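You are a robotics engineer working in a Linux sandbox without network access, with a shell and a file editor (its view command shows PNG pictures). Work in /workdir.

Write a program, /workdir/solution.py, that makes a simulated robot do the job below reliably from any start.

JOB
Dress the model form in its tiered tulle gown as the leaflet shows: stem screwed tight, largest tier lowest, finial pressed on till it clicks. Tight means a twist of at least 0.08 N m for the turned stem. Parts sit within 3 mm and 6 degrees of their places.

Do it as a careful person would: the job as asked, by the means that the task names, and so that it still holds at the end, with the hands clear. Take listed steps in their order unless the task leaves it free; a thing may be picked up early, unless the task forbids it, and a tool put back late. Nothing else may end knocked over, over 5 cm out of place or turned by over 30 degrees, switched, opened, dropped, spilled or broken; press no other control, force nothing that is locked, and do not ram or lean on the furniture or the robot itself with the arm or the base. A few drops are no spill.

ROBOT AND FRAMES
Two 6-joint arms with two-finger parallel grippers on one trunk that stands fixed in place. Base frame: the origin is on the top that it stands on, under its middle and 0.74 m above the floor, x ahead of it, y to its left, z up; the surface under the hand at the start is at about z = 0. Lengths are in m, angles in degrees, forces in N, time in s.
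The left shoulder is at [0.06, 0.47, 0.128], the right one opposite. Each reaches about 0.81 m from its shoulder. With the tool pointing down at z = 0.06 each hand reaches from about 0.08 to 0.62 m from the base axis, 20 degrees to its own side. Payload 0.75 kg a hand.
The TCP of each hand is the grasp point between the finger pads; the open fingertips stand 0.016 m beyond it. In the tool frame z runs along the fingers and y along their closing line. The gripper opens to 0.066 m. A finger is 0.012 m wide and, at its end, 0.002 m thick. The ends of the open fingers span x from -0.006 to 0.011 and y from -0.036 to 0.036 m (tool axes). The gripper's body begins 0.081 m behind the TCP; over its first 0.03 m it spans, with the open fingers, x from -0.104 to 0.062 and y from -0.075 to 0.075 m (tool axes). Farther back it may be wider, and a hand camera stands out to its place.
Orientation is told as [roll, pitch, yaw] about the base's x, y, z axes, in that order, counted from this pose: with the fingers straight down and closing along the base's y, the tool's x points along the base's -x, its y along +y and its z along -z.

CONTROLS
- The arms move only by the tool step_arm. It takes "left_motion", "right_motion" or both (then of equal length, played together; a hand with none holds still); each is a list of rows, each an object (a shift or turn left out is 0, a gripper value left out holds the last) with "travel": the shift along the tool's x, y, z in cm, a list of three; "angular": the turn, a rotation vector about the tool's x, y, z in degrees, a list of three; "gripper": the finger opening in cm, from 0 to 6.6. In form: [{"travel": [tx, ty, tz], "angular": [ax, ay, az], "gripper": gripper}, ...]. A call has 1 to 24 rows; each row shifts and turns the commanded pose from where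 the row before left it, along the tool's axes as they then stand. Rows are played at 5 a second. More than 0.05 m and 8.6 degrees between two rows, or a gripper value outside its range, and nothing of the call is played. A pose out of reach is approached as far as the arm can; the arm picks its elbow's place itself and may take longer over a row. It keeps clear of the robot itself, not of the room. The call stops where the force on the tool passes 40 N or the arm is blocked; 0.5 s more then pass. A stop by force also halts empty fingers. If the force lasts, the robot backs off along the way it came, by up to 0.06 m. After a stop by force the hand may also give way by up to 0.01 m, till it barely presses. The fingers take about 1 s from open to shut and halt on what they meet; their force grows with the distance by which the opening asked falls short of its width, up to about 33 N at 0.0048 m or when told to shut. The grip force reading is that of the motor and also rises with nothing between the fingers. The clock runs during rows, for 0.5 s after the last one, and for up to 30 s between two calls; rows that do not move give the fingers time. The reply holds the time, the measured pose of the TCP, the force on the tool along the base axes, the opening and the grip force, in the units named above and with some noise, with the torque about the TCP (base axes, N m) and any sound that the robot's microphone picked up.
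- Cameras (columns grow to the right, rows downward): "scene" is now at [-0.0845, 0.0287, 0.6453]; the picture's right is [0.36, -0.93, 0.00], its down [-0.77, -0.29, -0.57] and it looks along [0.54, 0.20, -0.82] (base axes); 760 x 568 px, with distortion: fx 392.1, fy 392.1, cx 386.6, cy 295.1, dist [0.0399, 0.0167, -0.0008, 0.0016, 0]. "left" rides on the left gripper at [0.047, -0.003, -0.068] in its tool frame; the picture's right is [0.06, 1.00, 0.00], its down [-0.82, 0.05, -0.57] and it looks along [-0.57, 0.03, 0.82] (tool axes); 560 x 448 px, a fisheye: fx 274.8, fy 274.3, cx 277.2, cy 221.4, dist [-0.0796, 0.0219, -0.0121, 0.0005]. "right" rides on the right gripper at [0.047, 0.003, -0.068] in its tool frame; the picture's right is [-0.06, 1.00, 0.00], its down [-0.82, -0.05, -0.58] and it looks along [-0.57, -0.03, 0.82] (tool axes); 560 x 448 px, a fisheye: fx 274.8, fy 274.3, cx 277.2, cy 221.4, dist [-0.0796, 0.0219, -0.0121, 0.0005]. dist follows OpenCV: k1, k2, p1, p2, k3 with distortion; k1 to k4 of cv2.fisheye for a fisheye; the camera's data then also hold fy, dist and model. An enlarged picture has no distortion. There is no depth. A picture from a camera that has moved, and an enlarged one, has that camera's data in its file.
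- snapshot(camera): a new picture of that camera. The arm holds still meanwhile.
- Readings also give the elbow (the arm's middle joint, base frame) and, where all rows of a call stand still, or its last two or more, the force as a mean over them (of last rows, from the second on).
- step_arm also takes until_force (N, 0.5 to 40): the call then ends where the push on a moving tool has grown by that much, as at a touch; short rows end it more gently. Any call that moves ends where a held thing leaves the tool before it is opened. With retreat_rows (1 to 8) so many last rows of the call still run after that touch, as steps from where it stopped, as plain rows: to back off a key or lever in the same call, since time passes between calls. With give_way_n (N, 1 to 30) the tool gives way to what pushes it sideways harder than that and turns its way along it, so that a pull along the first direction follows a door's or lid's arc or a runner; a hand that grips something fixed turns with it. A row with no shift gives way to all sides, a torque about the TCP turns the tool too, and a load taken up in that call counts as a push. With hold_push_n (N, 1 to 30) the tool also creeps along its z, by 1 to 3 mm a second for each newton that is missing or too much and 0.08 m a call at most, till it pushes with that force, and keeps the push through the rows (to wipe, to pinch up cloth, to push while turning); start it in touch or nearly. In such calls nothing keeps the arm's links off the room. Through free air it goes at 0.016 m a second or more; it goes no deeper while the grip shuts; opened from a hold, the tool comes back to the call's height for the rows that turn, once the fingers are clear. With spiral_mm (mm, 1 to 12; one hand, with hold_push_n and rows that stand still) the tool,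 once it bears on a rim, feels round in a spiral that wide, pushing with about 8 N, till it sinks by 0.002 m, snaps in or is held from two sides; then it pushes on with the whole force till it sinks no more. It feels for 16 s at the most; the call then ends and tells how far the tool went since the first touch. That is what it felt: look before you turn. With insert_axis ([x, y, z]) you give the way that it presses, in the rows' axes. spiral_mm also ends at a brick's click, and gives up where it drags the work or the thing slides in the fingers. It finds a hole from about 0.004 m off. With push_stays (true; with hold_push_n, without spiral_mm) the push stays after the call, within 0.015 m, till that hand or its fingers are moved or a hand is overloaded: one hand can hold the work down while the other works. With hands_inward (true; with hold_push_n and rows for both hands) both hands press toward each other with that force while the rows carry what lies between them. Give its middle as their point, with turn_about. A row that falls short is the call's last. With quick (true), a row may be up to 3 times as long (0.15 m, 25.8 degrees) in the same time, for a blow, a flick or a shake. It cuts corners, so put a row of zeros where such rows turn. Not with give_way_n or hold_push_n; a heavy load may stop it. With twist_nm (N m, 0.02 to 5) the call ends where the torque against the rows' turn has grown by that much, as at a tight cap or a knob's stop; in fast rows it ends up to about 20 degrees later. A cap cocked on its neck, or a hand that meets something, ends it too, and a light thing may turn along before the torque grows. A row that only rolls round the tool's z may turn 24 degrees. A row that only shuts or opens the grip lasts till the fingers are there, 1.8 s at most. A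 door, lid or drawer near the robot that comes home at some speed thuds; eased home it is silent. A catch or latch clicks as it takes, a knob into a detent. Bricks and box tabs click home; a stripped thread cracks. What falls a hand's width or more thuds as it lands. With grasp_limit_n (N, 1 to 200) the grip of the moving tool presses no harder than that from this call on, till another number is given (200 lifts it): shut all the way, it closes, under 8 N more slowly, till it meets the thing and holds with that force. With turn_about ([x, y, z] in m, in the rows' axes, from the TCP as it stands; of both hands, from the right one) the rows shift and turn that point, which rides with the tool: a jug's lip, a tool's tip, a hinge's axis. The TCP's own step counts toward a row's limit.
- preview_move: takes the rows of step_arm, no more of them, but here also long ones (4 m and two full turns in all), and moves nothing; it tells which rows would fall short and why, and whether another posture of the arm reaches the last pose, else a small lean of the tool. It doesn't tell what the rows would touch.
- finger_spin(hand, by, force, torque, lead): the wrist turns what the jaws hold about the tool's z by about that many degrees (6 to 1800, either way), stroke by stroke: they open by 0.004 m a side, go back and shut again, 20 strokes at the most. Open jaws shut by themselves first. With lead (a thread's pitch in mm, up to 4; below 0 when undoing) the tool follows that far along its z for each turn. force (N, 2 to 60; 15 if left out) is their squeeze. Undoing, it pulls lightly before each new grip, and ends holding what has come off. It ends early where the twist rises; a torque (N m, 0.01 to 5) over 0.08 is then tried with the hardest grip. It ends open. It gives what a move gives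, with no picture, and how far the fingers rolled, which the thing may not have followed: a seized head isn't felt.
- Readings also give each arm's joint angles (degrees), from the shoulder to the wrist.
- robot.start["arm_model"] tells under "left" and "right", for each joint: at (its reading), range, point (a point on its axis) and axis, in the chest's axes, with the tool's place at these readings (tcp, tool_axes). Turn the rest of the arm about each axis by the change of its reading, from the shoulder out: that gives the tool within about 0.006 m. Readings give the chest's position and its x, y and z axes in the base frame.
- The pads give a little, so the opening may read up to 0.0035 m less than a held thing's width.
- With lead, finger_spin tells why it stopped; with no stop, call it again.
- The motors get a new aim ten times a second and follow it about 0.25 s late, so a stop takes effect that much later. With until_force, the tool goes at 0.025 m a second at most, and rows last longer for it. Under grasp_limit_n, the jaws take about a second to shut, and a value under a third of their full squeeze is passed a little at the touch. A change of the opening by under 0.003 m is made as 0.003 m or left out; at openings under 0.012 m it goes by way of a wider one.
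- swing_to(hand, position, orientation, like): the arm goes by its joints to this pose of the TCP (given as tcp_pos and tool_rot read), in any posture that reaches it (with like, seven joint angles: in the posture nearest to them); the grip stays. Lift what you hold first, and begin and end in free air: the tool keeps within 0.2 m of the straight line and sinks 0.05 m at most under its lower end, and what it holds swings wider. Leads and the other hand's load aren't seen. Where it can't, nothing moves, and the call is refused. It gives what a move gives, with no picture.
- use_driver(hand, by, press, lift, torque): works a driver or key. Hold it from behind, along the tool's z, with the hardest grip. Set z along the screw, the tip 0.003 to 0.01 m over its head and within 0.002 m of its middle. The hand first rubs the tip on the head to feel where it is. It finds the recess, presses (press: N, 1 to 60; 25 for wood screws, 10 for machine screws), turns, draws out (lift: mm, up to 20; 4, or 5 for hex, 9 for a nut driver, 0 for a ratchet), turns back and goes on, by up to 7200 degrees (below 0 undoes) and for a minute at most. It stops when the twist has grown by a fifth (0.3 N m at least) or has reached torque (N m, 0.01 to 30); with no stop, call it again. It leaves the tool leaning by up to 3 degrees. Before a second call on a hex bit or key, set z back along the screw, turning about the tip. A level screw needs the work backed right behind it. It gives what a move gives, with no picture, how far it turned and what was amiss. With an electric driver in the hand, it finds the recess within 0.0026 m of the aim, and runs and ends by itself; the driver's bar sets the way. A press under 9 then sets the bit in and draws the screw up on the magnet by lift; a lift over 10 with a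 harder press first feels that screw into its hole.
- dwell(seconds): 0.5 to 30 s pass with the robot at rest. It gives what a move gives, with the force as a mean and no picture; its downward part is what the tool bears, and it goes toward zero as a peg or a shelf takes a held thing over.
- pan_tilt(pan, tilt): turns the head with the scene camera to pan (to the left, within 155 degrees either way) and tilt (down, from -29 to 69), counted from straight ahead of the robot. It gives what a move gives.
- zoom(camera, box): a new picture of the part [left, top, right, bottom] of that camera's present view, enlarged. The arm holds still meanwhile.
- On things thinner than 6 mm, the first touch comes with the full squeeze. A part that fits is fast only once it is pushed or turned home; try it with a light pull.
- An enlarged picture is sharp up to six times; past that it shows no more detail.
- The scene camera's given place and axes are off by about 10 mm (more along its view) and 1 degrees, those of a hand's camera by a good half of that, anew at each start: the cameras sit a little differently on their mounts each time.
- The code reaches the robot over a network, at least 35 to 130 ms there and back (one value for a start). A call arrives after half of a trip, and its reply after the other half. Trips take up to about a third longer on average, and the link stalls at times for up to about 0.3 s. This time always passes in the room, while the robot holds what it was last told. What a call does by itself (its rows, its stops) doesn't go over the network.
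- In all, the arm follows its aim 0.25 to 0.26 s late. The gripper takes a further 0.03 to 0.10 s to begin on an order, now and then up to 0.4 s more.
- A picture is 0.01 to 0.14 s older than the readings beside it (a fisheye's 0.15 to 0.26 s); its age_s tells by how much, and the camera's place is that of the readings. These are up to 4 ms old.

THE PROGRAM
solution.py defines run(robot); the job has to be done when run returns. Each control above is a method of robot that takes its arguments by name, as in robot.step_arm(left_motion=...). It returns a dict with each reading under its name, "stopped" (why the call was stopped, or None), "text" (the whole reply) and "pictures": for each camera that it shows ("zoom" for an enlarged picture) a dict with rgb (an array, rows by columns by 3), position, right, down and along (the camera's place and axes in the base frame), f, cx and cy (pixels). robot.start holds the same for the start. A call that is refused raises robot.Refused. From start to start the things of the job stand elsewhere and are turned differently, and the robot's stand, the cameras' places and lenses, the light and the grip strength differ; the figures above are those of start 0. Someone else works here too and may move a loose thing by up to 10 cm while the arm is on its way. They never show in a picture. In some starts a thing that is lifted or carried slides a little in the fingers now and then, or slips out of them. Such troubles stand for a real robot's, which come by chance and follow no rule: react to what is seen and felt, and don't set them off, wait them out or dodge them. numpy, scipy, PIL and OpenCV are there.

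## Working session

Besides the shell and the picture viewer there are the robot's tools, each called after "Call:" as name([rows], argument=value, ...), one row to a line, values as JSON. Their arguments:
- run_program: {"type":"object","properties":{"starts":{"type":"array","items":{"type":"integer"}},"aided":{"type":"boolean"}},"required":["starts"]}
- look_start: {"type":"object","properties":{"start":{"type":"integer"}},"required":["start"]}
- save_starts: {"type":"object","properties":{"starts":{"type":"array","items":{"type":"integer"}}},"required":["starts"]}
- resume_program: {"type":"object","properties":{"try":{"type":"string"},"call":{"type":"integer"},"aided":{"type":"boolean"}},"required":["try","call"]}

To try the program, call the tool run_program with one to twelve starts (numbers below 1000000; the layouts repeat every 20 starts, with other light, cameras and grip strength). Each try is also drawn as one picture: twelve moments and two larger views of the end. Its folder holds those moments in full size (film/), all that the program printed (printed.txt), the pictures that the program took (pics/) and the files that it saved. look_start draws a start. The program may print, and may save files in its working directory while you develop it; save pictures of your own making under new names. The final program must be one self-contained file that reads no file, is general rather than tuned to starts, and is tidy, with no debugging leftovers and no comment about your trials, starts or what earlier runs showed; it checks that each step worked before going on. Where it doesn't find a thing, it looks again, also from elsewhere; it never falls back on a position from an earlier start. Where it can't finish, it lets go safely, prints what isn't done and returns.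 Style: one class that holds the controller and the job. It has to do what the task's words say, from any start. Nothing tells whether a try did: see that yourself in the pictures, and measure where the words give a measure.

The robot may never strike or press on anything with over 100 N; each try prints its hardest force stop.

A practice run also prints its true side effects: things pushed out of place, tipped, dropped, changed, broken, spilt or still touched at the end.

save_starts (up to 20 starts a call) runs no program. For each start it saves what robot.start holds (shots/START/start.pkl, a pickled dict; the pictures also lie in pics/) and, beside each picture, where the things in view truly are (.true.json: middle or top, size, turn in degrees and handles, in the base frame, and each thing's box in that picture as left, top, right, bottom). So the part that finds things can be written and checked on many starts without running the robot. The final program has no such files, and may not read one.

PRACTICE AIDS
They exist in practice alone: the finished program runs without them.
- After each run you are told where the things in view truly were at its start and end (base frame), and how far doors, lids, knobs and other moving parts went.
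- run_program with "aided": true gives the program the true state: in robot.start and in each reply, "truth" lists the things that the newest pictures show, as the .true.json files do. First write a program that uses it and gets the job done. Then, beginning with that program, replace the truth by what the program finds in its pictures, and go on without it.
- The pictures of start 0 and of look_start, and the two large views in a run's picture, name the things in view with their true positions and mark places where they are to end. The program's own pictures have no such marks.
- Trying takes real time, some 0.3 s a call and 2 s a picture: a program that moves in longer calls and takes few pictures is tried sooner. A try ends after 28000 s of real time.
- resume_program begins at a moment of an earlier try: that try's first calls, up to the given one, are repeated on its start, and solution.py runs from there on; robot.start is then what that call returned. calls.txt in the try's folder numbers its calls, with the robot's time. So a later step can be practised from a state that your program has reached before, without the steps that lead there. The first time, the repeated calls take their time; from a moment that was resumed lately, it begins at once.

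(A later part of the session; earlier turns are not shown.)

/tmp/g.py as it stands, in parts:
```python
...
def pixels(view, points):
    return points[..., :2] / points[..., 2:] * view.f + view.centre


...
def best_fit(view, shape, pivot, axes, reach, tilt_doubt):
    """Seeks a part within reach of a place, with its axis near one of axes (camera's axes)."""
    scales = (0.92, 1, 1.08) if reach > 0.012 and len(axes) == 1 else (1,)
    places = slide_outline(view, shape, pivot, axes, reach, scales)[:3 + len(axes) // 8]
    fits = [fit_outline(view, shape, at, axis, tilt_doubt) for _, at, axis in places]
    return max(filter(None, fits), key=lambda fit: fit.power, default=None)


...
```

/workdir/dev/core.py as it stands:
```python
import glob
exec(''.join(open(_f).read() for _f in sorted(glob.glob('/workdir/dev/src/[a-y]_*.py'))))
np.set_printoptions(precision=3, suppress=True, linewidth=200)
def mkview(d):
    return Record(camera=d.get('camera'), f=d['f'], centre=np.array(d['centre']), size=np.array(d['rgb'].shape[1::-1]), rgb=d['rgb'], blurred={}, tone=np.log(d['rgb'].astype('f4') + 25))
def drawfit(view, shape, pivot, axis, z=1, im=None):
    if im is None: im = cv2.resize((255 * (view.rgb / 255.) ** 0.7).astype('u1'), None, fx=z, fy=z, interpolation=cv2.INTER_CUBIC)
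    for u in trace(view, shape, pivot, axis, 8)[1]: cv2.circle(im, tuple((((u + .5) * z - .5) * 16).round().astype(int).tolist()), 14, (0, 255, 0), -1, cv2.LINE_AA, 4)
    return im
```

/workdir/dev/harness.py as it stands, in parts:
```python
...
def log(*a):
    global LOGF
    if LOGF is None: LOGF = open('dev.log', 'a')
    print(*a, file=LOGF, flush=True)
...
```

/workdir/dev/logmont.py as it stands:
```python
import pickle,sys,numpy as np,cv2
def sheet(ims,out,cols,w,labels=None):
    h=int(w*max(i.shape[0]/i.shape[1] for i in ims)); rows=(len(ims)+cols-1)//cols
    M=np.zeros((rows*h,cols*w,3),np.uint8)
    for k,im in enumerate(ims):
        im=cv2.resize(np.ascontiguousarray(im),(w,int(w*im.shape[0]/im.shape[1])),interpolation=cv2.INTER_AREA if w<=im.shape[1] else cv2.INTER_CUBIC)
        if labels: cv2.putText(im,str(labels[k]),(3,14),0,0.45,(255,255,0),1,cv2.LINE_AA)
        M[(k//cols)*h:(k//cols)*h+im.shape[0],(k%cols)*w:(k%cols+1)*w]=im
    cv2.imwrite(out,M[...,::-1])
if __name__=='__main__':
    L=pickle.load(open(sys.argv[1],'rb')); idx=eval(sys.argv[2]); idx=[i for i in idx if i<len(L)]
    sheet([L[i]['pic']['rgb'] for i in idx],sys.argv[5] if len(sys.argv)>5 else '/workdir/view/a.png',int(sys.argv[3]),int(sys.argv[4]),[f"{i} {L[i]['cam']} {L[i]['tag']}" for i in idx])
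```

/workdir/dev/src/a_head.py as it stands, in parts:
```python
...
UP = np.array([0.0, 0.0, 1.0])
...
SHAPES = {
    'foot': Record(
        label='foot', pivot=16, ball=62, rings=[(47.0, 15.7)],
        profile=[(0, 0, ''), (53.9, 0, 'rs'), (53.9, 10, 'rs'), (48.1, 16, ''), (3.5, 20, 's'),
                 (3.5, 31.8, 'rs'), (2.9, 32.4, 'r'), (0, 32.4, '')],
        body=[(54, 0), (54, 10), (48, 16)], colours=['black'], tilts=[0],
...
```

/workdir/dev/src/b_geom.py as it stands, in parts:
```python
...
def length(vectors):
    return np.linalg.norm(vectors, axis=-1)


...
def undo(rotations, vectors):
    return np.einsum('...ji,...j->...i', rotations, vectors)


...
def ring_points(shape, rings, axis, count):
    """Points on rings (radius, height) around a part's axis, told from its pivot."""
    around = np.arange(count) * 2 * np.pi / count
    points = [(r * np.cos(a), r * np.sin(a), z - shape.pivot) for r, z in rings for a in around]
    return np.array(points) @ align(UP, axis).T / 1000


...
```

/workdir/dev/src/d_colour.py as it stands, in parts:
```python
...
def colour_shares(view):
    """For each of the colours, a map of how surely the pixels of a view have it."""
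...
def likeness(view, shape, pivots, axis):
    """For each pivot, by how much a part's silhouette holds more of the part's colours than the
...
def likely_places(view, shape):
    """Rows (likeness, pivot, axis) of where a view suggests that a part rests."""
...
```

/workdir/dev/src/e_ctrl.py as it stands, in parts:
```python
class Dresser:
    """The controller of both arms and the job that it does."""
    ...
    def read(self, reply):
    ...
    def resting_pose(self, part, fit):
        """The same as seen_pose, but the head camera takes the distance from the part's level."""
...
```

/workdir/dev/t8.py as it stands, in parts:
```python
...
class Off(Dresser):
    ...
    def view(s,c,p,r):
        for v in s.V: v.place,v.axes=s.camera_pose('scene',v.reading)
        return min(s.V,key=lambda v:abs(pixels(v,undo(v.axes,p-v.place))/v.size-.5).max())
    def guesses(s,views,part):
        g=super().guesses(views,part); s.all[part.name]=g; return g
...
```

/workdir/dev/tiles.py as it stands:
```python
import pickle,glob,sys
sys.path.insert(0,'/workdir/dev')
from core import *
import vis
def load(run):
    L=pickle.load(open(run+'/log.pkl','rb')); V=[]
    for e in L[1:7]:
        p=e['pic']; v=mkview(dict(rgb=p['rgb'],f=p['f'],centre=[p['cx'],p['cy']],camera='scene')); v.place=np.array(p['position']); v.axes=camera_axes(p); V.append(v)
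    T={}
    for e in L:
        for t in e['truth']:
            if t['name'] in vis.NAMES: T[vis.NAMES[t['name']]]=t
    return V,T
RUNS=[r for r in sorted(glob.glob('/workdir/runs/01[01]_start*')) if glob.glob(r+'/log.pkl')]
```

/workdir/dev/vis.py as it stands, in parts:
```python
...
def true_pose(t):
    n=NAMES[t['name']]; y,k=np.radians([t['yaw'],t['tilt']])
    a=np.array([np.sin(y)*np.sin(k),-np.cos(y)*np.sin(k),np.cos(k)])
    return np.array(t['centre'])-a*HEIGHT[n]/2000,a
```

```bash
cd /workdir/dev; cat > t10.py <<'E'
from tiles import *
from logmont import sheet
_,poses=pickle.load(open('/tmp/col.pkl','rb')); ims=[]; lab=[]
want=[('20','stem'),('26','stem'),('38','stem'),('28','stem'),('20','choker'),('22','choker'),('23','choker'),('34','choker'),('21','finial'),('27','foot'),('29','bodice'),('32','bodice'),('38','bodice'),('39','bodice'),('26','bodice'),('28','bodice'),('21','cage'),('25','cage'),('26','cage'),('20','cage')]
for r,n in want:
    run=[x for x in RUNS if x.endswith(r)][0]; V,T=load(run)
    k,p,a,pw=poses[run,n]; v=V[k]; v.colours=c=colour_shares(v); sh=SHAPES[n]
    im=(255*(v.rgb/255.)**.7).astype('u1')
    m=(np.dstack([c['brown']+c['purple']+c['pale'],c['pale']+.5*c['black'],c['black']+c['purple']+c['pale']]).clip(0,1)*255).astype('u1')
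    P=pixels(v,p+ring_points(sh,sh.body,a,20)); h=cv2.convexHull(P.astype('i4'))
    cv2.polylines(m,[h],True,(0,255,0),1)
    u=P.mean(0).astype(int); R=int(max(np.ptp(P,axis=0).max()*.8,35))
    crop=lambda x:np.pad(x,((R,R),(R,R),(0,0)))[u[1]:u[1]+2*R,u[0]:u[0]+2*R]
    ims+=[crop(im),crop(m)]
    rows=likely_places(v,sh); piv=v.place+v.axes@p; d=length(rows[:,1:3]-piv[:2])
    lk=likeness(v,sh,piv,v.axes@a)[0]
    lab+=[f'{r} {n} pw{pw:.2f}',f'lk{lk:.2f} n{(d<.03).sum()} {rows[d<.03,0].max(initial=0):.2f}']
    print(lab[-2:],piv,v.axes@a)
sheet(ims,'/workdir/view/a.png',8,190,lab)
E
python3 t10.py
```

```text
['20 stem pw0.41', 'lk0.63 n7040 0.63'] [ 0.26  -0.011  0.002] [ 0.315 -0.948 -0.04 ]
['26 stem pw0.26', 'lk0.54 n6602 0.73'] [0.101 0.164 0.018] [-1.    -0.012  0.005]
['38 stem pw0.32', 'lk0.59 n5078 0.65'] [0.286 0.337 0.016] [-0.375  0.927 -0.008]
['28 stem pw0.31', 'lk0.52 n4539 0.53'] [0.197 0.272 0.021] [-0.998 -0.025 -0.056]
['20 choker pw0.45', 'lk0.52 n74 0.59'] [0.106 0.048 0.049] [-0.03   0.003  1.   ]
['22 choker pw0.48', 'lk0.46 n65 0.53'] [0.075 0.065 0.051] [0.067 0.008 0.998]
['23 choker pw0.49', 'lk0.37 n83 0.61'] [ 0.161  0.055 -0.053] [-0.036 -0.002  0.999]
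['34 choker pw0.43', 'lk0.43 n77 0.55'] [0.12  0.031 0.052] [0.042 0.028 0.999]
['21 finial pw0.36', 'lk0.45 n2225 0.68'] [0.287 0.421 0.015] [ 0.715  0.698 -0.018]
['27 foot pw0.67', 'lk0.26 n43 0.66'] [ 0.247 -0.04  -0.048] [-0.016  0.005  1.   ]
['29 bodice pw0.50', 'lk0.66 n4458 0.71'] [0.184 0.048 0.021] [0.075 0.017 0.997]
['32 bodice pw0.57', 'lk0.28 n1808 0.49'] [0.246 0.558 0.013] [ 0.353  0.85  -0.391]
['38 bodice pw0.49', 'lk0.48 n3121 0.74'] [0.192 0.082 0.029] [-0.055 -0.024  0.998]
['39 bodice pw0.55', 'lk0.46 n2688 0.63'] [0.188 0.552 0.075] [0.024 0.052 0.998]
['26 bodice pw0.48', 'lk0.67 n2905 0.73'] [0.226 0.29  0.071] [-0.013  0.014  1.   ]
['28 bodice pw0.61', 'lk0.39 n2459 0.61'] [0.178 0.575 0.069] [0.008 0.049 0.999]
['21 cage pw0.55', 'lk0.46 n57 0.37'] [ 0.143 -0.092  0.067] [-0.025  0.014  0.999]
['25 cage pw0.69', 'lk0.42 n51 0.49'] [ 0.193 -0.093  0.055] [-0.002  0.025  1.   ]
['26 cage pw0.60', 'lk0.45 n43 0.46'] [ 0.204 -0.136  0.062] [-0.003 -0.01   1.   ]
['20 cage pw0.59', 'lk0.44 n58 0.52'] [ 0.18  -0.161  0.053] [0.013 0.012 1.   ]
```

View /workdir/view/a.png

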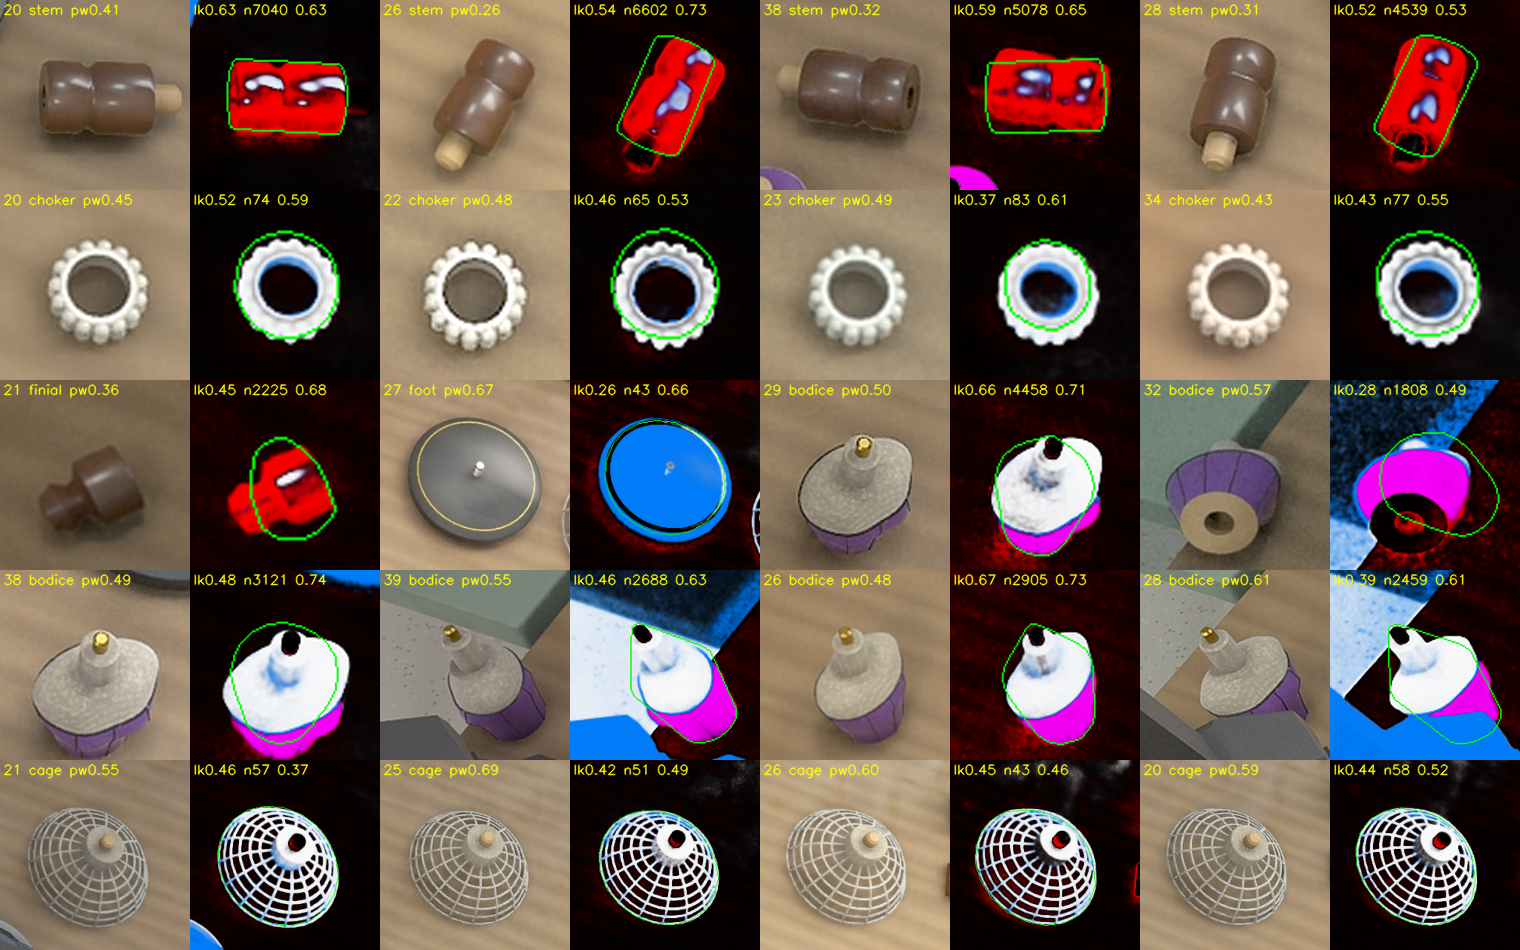

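```bash
cd /workdir/dev; cat > t11.py <<'E'
import sys; A=sys.argv[1:]; sys.argv=['',0,0]
exec(open('t8.py').read())
from logmont import sheet
ims=[];lab=[]
for a in A:
    r,n=a.split(':')
    run=[x for x in RUNS if x.endswith(r)][0]; V,T=load(run); D=Off(V); c=np.array(T[n]['centre'])
    def fit_in(view,shape,pivot,axes,reach,td):
        f=Dresser.fit_in(D,view,shape,pivot,axes,reach,td)
        if length((pivot-c)[:2])<0.06:
            p,ax=D.resting_pose(D.parts[n],f) if f else (pivot,UP)
            print(a,'from',pivot,np.round(axes,2),f'lk {likeness(view,shape,pivot,axes)[0]:.2f}','->',p,ax.round(2),f and f'{f.power:.2f} lk {likeness(view,shape,p,ax)[0]:.2f}')
            if f:
                z=3; im=drawfit(view,shape,f.pivot,f.axis,z); u=((pixels(view,(pivot-view.place)@view.axes)+.5)*z).astype(int); R=int(z*view.f/0.7*(shape.ball/1000+.02))
                cv2.circle(im,tuple(u.tolist()),3,(255,0,0),-1)
                ims.append(np.pad(im,((R,R),(R,R),(0,0)))[u[1]:u[1]+2*R,u[0]:u[0]+2*R]); lab.append(f'{a} {f.power:.2f}')
        return f
    D.fit_in=fit_in
    D.guesses(V,D.parts[n])
sheet(ims[:40],'/workdir/view/a.png',8,190,lab)
E
python3 t11.py 21:cage 25:cage 26:cage 20:choker 22:choker 27:foot 20:stem 26:stem 21:finial 29:bodice
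```

```text
20:stem from [ 0.252 -0.014  0.014] [-0.92 -0.38  0.  ] lk 0.45 -> [ 0.253 -0.011  0.016] [-0.95 -0.29  0.11] 0.20 lk 0.35
20:stem from [0.259 0.001 0.014] [0. 1. 0.] lk 0.42 -> [0.244 0.005 0.014] [-0.02  1.   -0.04] 0.21 lk 0.32
20:stem from [ 0.259 -0.011  0.014] [-0. -1.  0.] lk 0.42 -> [ 0.247 -0.01   0.015] [ 0.06 -0.99 -0.08] 0.26 lk 0.51
20:stem from [ 0.253 -0.     0.014] [-0.92  0.38  0.  ] lk 0.41 -> [ 0.243 -0.012  0.014] [-0.91  0.41 -0.01] 0.20 lk 0.22
26:stem from [0.104 0.163 0.014] [-1.  0.  0.] lk 0.73 -> [0.103 0.16  0.014] [-1.    0.02 -0.03] 0.32 lk 0.71
26:stem from [0.116 0.163 0.014] [1. 0. 0.] lk 0.73 -> [0.119 0.159 0.015] [ 1.    0.05 -0.08] 0.21 lk 0.45
26:stem from [0.115 0.159 0.014] [ 0.92 -0.38  0.  ] lk 0.66 -> [0.115 0.163 0.014] [ 0.93 -0.35 -0.06] 0.21 lk 0.56
26:stem from [0.104 0.164 0.014] [-0.92  0.38  0.  ] lk 0.65 -> [0.103 0.161 0.015] [-0.94  0.33 -0.11] 0.31 lk 0.66
26:stem from [0.112 0.157 0.014] [ 0.38 -0.92  0.  ] lk 0.58 -> [0.102 0.154 0.014] [ 0.45 -0.89 -0.02] 0.19 lk 0.19
26:stem from [0.108 0.169 0.014] [-0.38  0.92  0.  ] lk 0.58 -> [0.106 0.166 0.015] [-0.32  0.95  0.05] 0.21 lk 0.56
26:stem from [0.105 0.157 0.013] [-0.71 -0.71  0.  ] lk 0.54 -> [0.111 0.146 0.015] [-0.67 -0.74  0.04] 0.18 lk 0.28
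26:stem from [0.114 0.165 0.013] [0.71 0.71 0.  ] lk 0.54 -> [0.112 0.154 0.014] [ 0.72  0.69 -0.07] 0.23 lk 0.19
26:stem from [0.116 0.17  0.014] [0.92 0.38 0.  ] lk 0.54 -> [0.113 0.156 0.015] [ 0.91  0.4  -0.11] 0.22 lk 0.45
26:stem from [0.105 0.165 0.014] [-0.92 -0.38  0.  ] lk 0.53 -> [0.115 0.156 0.014] [-0.93 -0.37 -0.02] 0.20 lk 0.06
21:finial from [0.285 0.427 0.01 ] [-0.71  0.71  0.  ] lk 0.68 -> [0.273 0.428 0.01 ] [-0.75  0.67 -0.02] 0.33 lk 0.08
21:finial from [0.286 0.426 0.01 ] [-0.92  0.38  0.  ] lk 0.64 -> [0.285 0.422 0.012] [-0.93  0.32  0.2 ] 0.35 lk 0.52
21:finial from [0.288 0.422 0.01 ] [ 0.38 -0.92  0.  ] lk 0.55 -> [0.277 0.429 0.01 ] [ 0.43 -0.91 -0.  ] 0.27 lk 0.18
```

View /workdir/start0/pics/000_scene.png

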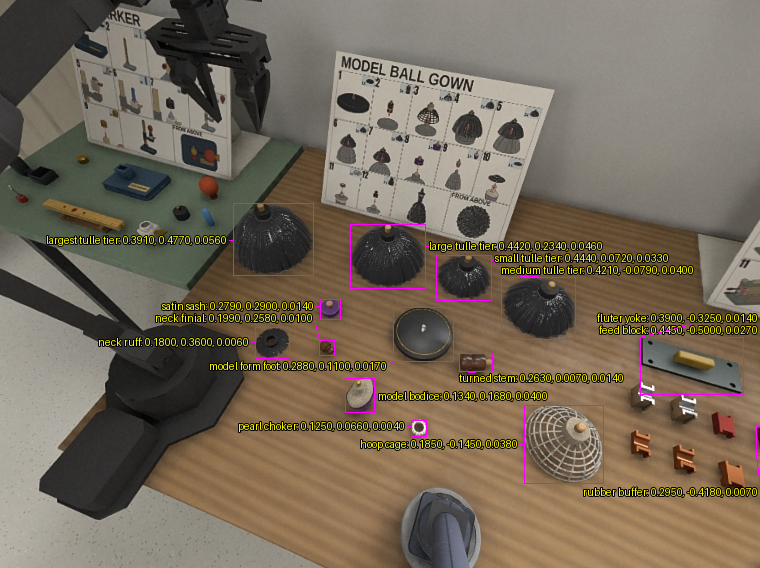

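View /workdir/view/a.png

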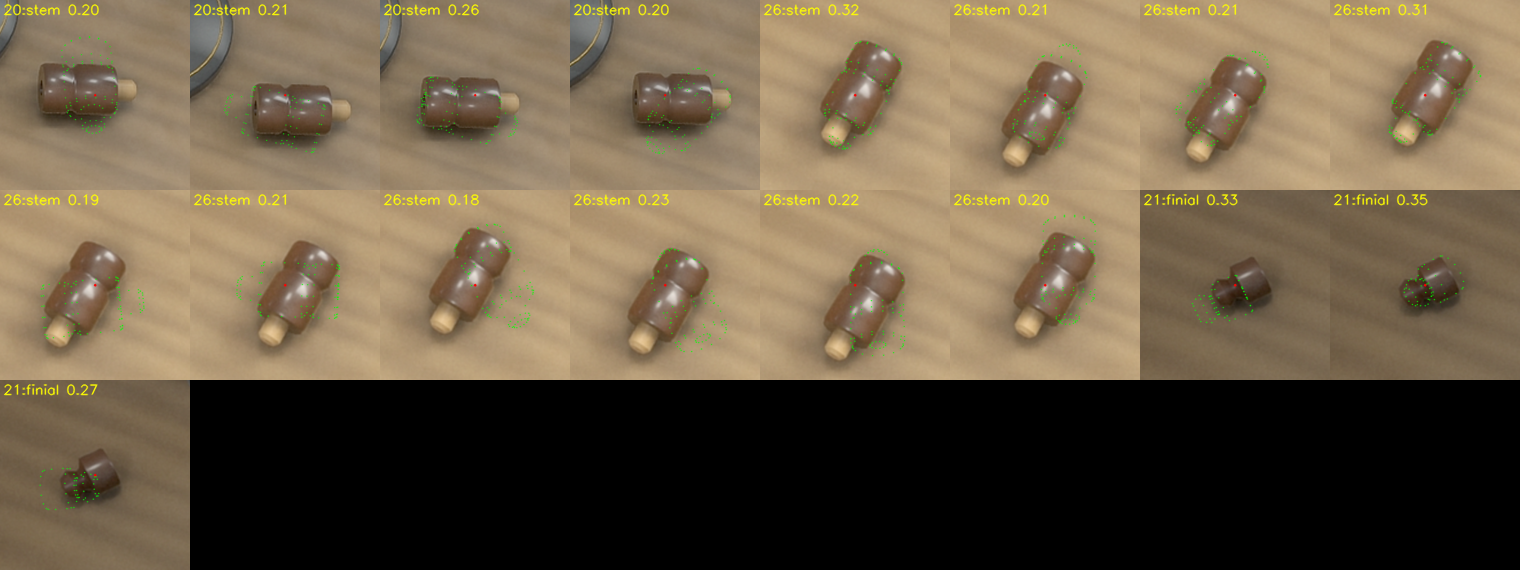

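```bash
cd /workdir/dev; cat prof.py; ls ../runs/02[4-8]*/fits | grep bodice | grep pkl | tr '\n' ' '
```

```text
import pickle,sys
sys.path.insert(0,'/workdir/dev')
from core import *
from scipy.spatial import cKDTree
from logmont import sheet
def fit_profile(V, make, P, pivot, axis, fixed=(), out='/workdir/view/a.png'):
    keys=[k for k in P if k not in fixed]; n=len(keys); views=[mkview(d) for d in V]
    x=np.r_[[P[k] for k in keys], np.zeros(6+2*len(V))]; x0=x.copy()
    sig=np.r_[np.full(n,1.0),[5,5,5,5,5,5],np.full(2*len(V),0.4)]
    def model(x,i):
        sh=make({**P,**dict(zip(keys,x))}); pl,R=V[i]['pose']
        return sh, undo(R,pivot+x[n:n+3]/1000-pl)+np.r_[x[n+6+2*i:n+8+2*i],0]/1000, undo(R,spin(x[n+3:n+6]*DEG)@axis)
    for w in (6,5,4,3,3,2,2,1.5,1.5,1,1):
        H=np.diag(sig**-2.); g=(x0-x)/sig**2
        for i,v in enumerate(views):
            _,at,nr,rings=trace(v,*model(x,i),4); off,st=edges_across(v,at,nr,rings,3*w+2,1,4)
            vote=st*np.exp(-.5*(off/w)**2); tot=vote.sum(1); aim=(vote*off).sum(1)/(tot+1e-9); wt=tot/(tot+.1)/max(w,1)**2/6
            J=np.zeros((len(at),len(x)))
            for j in list(range(n+6))+[n+6+2*i,n+7+2*i]:
                y=x.copy(); y[j]+=.02; _,a2,n2,_=trace(v,*model(y,i),4)
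                if len(a2)!=len(at) or abs(a2-at).max()>1:
                    f=lambda a,nn:np.c_[a,8*(nn[:,0]**2-nn[:,1]**2),16*nn[:,0]*nn[:,1]]
                    d,k=cKDTree(f(a2,n2)).query(f(at,nr)); s=((a2[k]-at)*nr).sum(1); J[:,j]=np.where(d<.6,s,0)/.02
                else: J[:,j]=((a2-at)*nr).sum(1)/.02
            H+=(J.T*wt)@J; g+=(J.T*wt)@aim
        x=x+np.linalg.solve(H,g)
    sd=np.sqrt(np.diag(np.linalg.inv(H)))
    print({k:(round(float(a),2),round(float(b),2)) for k,a,b in zip(keys,x,sd)}); print('pivot',(pivot*1000+x[n:n+3]),'rot',x[n+3:n+6],'shifts',x[n+6:])
    ims=[]
    for i,v in enumerate(views):
        sh,p,a=model(x,i); f=best_fit(v,sh,p,[a],0.006,0.1); print(i,f'power {f.power:.2f}',(f.pivot-p)*1000,'dist',p[2].round(3),np.degrees(angle_between(f.axis,a)).round(1))
        ims.append(drawfit(v,sh,p,a))
    sheet(ims,out,4,480)
if __name__=='__main__':
    V=pickle.load(open('/workdir/runs/026_start0/views.pkl','rb'))
    if sys.argv[1]=='finial':
        V=[v for v in V if v['tag']=='finial']
        P=dict(rh=3.17,r0=9.7,r1=9.7,z1=12.3,r2=5.6,z2=14.6,r3=4.85,z3=16.4,r4=7.4,z4=20.5,r5=4.5,z5=25)
        make=lambda P:Record(pivot=13,rings=[],profile=[(0,8,''),(P['rh'],8,''),(P['rh'],0,'r'),(P['r0'],0,'rs')]+[(P[f'r{i}'],P[f'z{i}'],'rs') for i in (1,2,3,4)]+[(P['r5'],P['z5'],'r'),(0,26,'')])
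        fit_profile(V,make,P,V[0]['pt'],unit(np.array([-0.3571,-0.933,0])))
    else:
        V=[v for v in V if v['tag']=='top']
        P=dict(ro=9.65,ri=7.9,zc=8.1,rn=6.25,zn=9,rp=2.93,zp=16,rt=2,zt=17,rh=12.05,zh=0,zl=-7.5)
        make=lambda P:Record(pivot=4,rings=[],profile=[(0,-11,''),(27,-11,''),(P['rh'],P['zl'],'rs'),(P['rh'],P['zh'],'r'),(11.6,0.1,''),(11.6,5,''),(P['ro'],P['zc'],'r'),(P['ri'],P['zc'],'r'),(P['rn'],P['zn'],'r'),(P['rp'],P['zn'],'rs'),(P['rp'],P['zp'],'rs'),(P['rt'],P['zt'],'r'),(0,P['zt'],'')])
        fit_profile(V,make,P,V[0]['pt'],UP,fixed=['zc'],out='/workdir/view/b.png')
0468_left_bodice.pkl 0476_left_bodice.pkl 0478_left_bodice.pkl 0492_left_bodice.pkl 0495_left_bodice.pkl 0509_left_bodice.pkl 
```

```bash
cd /workdir/dev; python3 - <<'E'
import pickle,numpy as np
from logmont import sheet
L=pickle.load(open('/workdir/runs/011_start32/log.pkl','rb'))
print([(i,e['cam'],e['tag']) for i,e in enumerate(L)])
print([t for e in L for t in e['truth'] if 'bodice' in t['name']][:1])
idx=[i for i,e in enumerate(L) if 'bodice' in str(e['tag'])]
if idx: sheet([L[i]['pic']['rgb'] for i in idx],'/workdir/view/a.png',3,500)
E
```

```text
[(0, 'scene', ''), (1, 'scene', 'tile'), (2, 'scene', 'tile'), (3, 'scene', 'tile'), (4, 'scene', 'tile'), (5, 'scene', 'tile'), (6, 'scene', 'tile')]
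[{'name': 'model bodice', 'centre': [0.247, 0.559, 0.014], 'size': [0.052, 0.04, 0.08], 'yaw': 130.0, 'tilt': 112, 'foot_top_z': [-0.019, 0.047]}]
```

```bash
cd /workdir/dev; cat > t12.py <<'E'
from tiles import *
from prof import fit_profile
from logmont import sheet
_,poses=pickle.load(open('/tmp/col.pkl','rb'))
ims=[];lab=[]
for rb,rm,zm in ((15.5,22,42),):
  sh=Record(**vars(SHAPES['bodice'])); sh.profile=[(0,12,''),(6.3,12,''),(6.3,0,'r'),(rb,0,'r'),(rm,zm,'')]+sh.profile[1:]
  for r in ('32','20','21','22','25','26','28','29','38','39','33','36'):
    run=[x for x in RUNS if x.endswith(r)][0]; V,T=load(run)
    k,p,a,pw=poses[run,'bodice']; v=V[k]
    b,ax=vis.true_pose(T['bodice']); piv=b+ax*0.066
    f=best_fit(v,sh,undo(v.axes,piv-v.place),undo(v.axes,ax)[None],0.03,0.1)
    z=4; im=drawfit(v,sh,f.pivot,f.axis,z); u=((pixels(v,f.pivot-0.025*f.axis)+.5)*z).astype(int); R=int(z*v.f/f.pivot[2]*.05)
    ims.append(np.pad(im,((R,R),(R,R),(0,0)))[u[1]:u[1]+2*R,u[0]:u[0]+2*R]); lab.append(f'{r} {f.power:.2f} old {pw:.2f}')
sheet(ims,'/workdir/view/a.png',4,380,lab)
E
python3 t12.py
```

```text
(no output)
```

View /workdir/view/a.png

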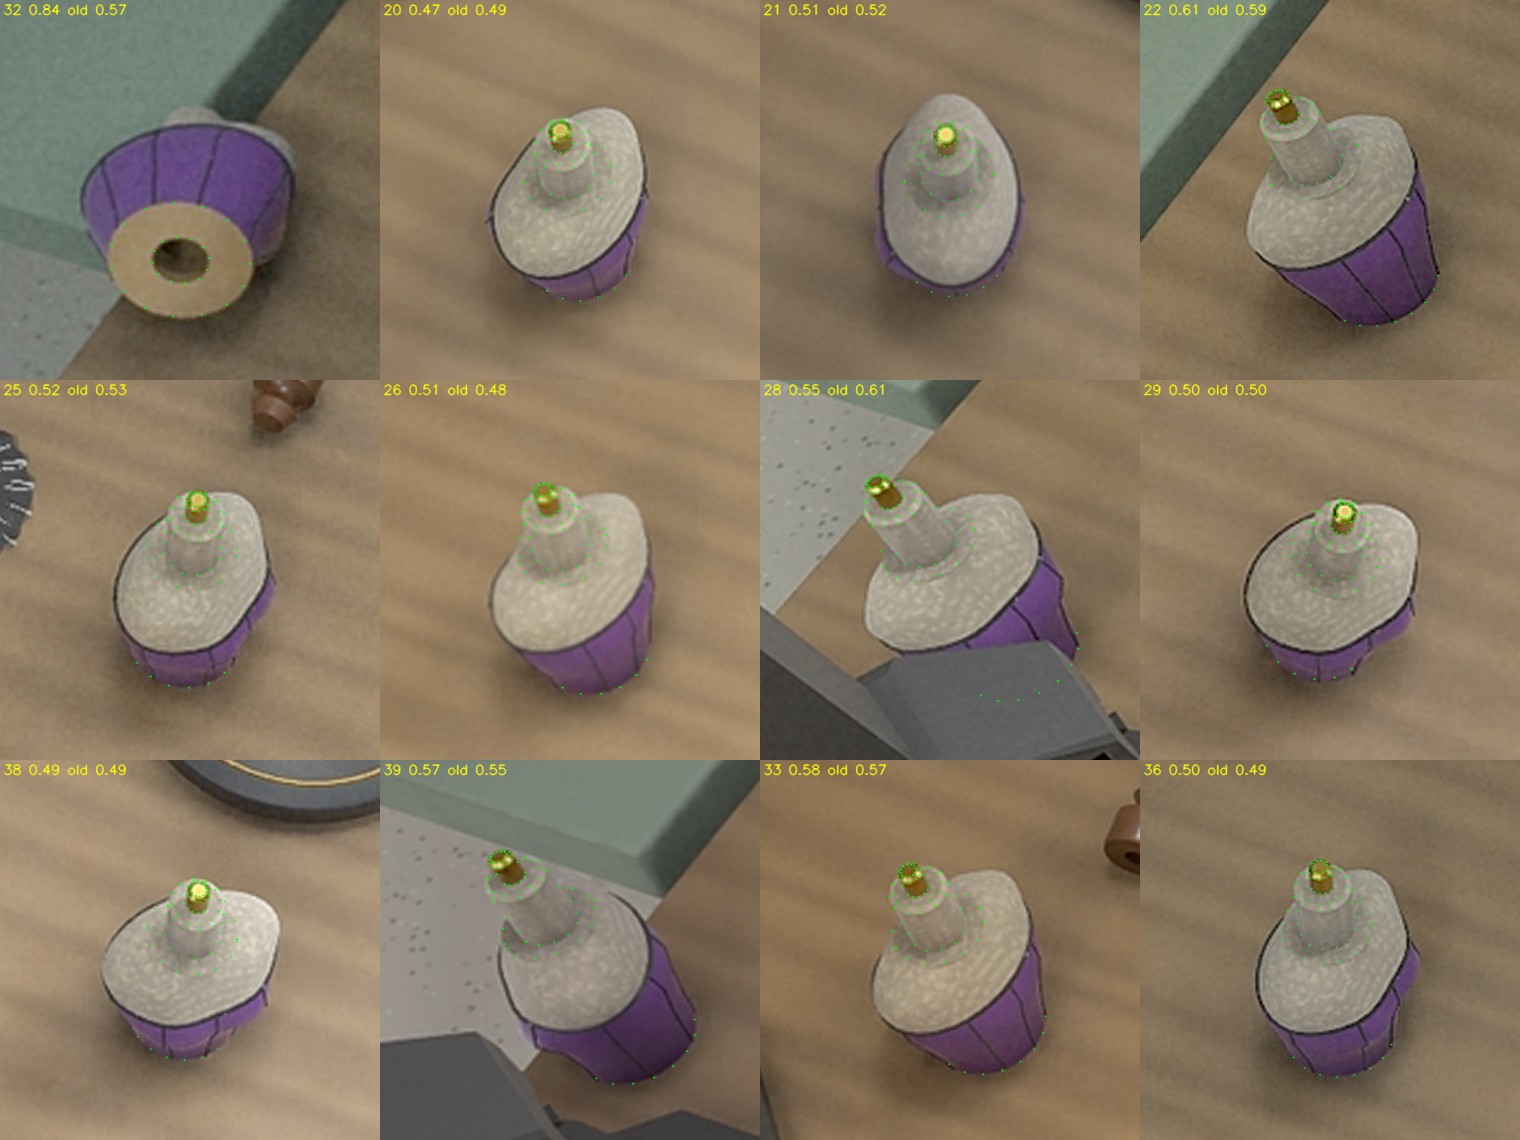

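```bash
cd /workdir/dev; ls ../shots ../shots/12 ../shots/12/pics; python3 - <<'E'
import pickle,numpy as np,cv2
from logmont import sheet
L=pickle.load(open('/workdir/runs/011_start32/log.pkl','rb'))
S=pickle.load(open('/workdir/shots/12/start.pkl','rb'))
sheet([L[0]['pic']['rgb'],L[6]['pic']['rgb'],L[3]['pic']['rgb'],S['pictures']['left']['rgb']],'/workdir/view/a.png',2,760)
E
```

```text
../shots:
0
1
10
11
12
13
14
15
16
17
18
19
2
24
3
30
37
4
5
6
7
8
9

../shots/12:
pics
start.pkl

../shots/12/pics:
000_left.json
000_left.png
000_left.true.json
000_right.json
000_right.png
000_right.true.json
000_scene.json
000_scene.png
000_scene.true.json
```

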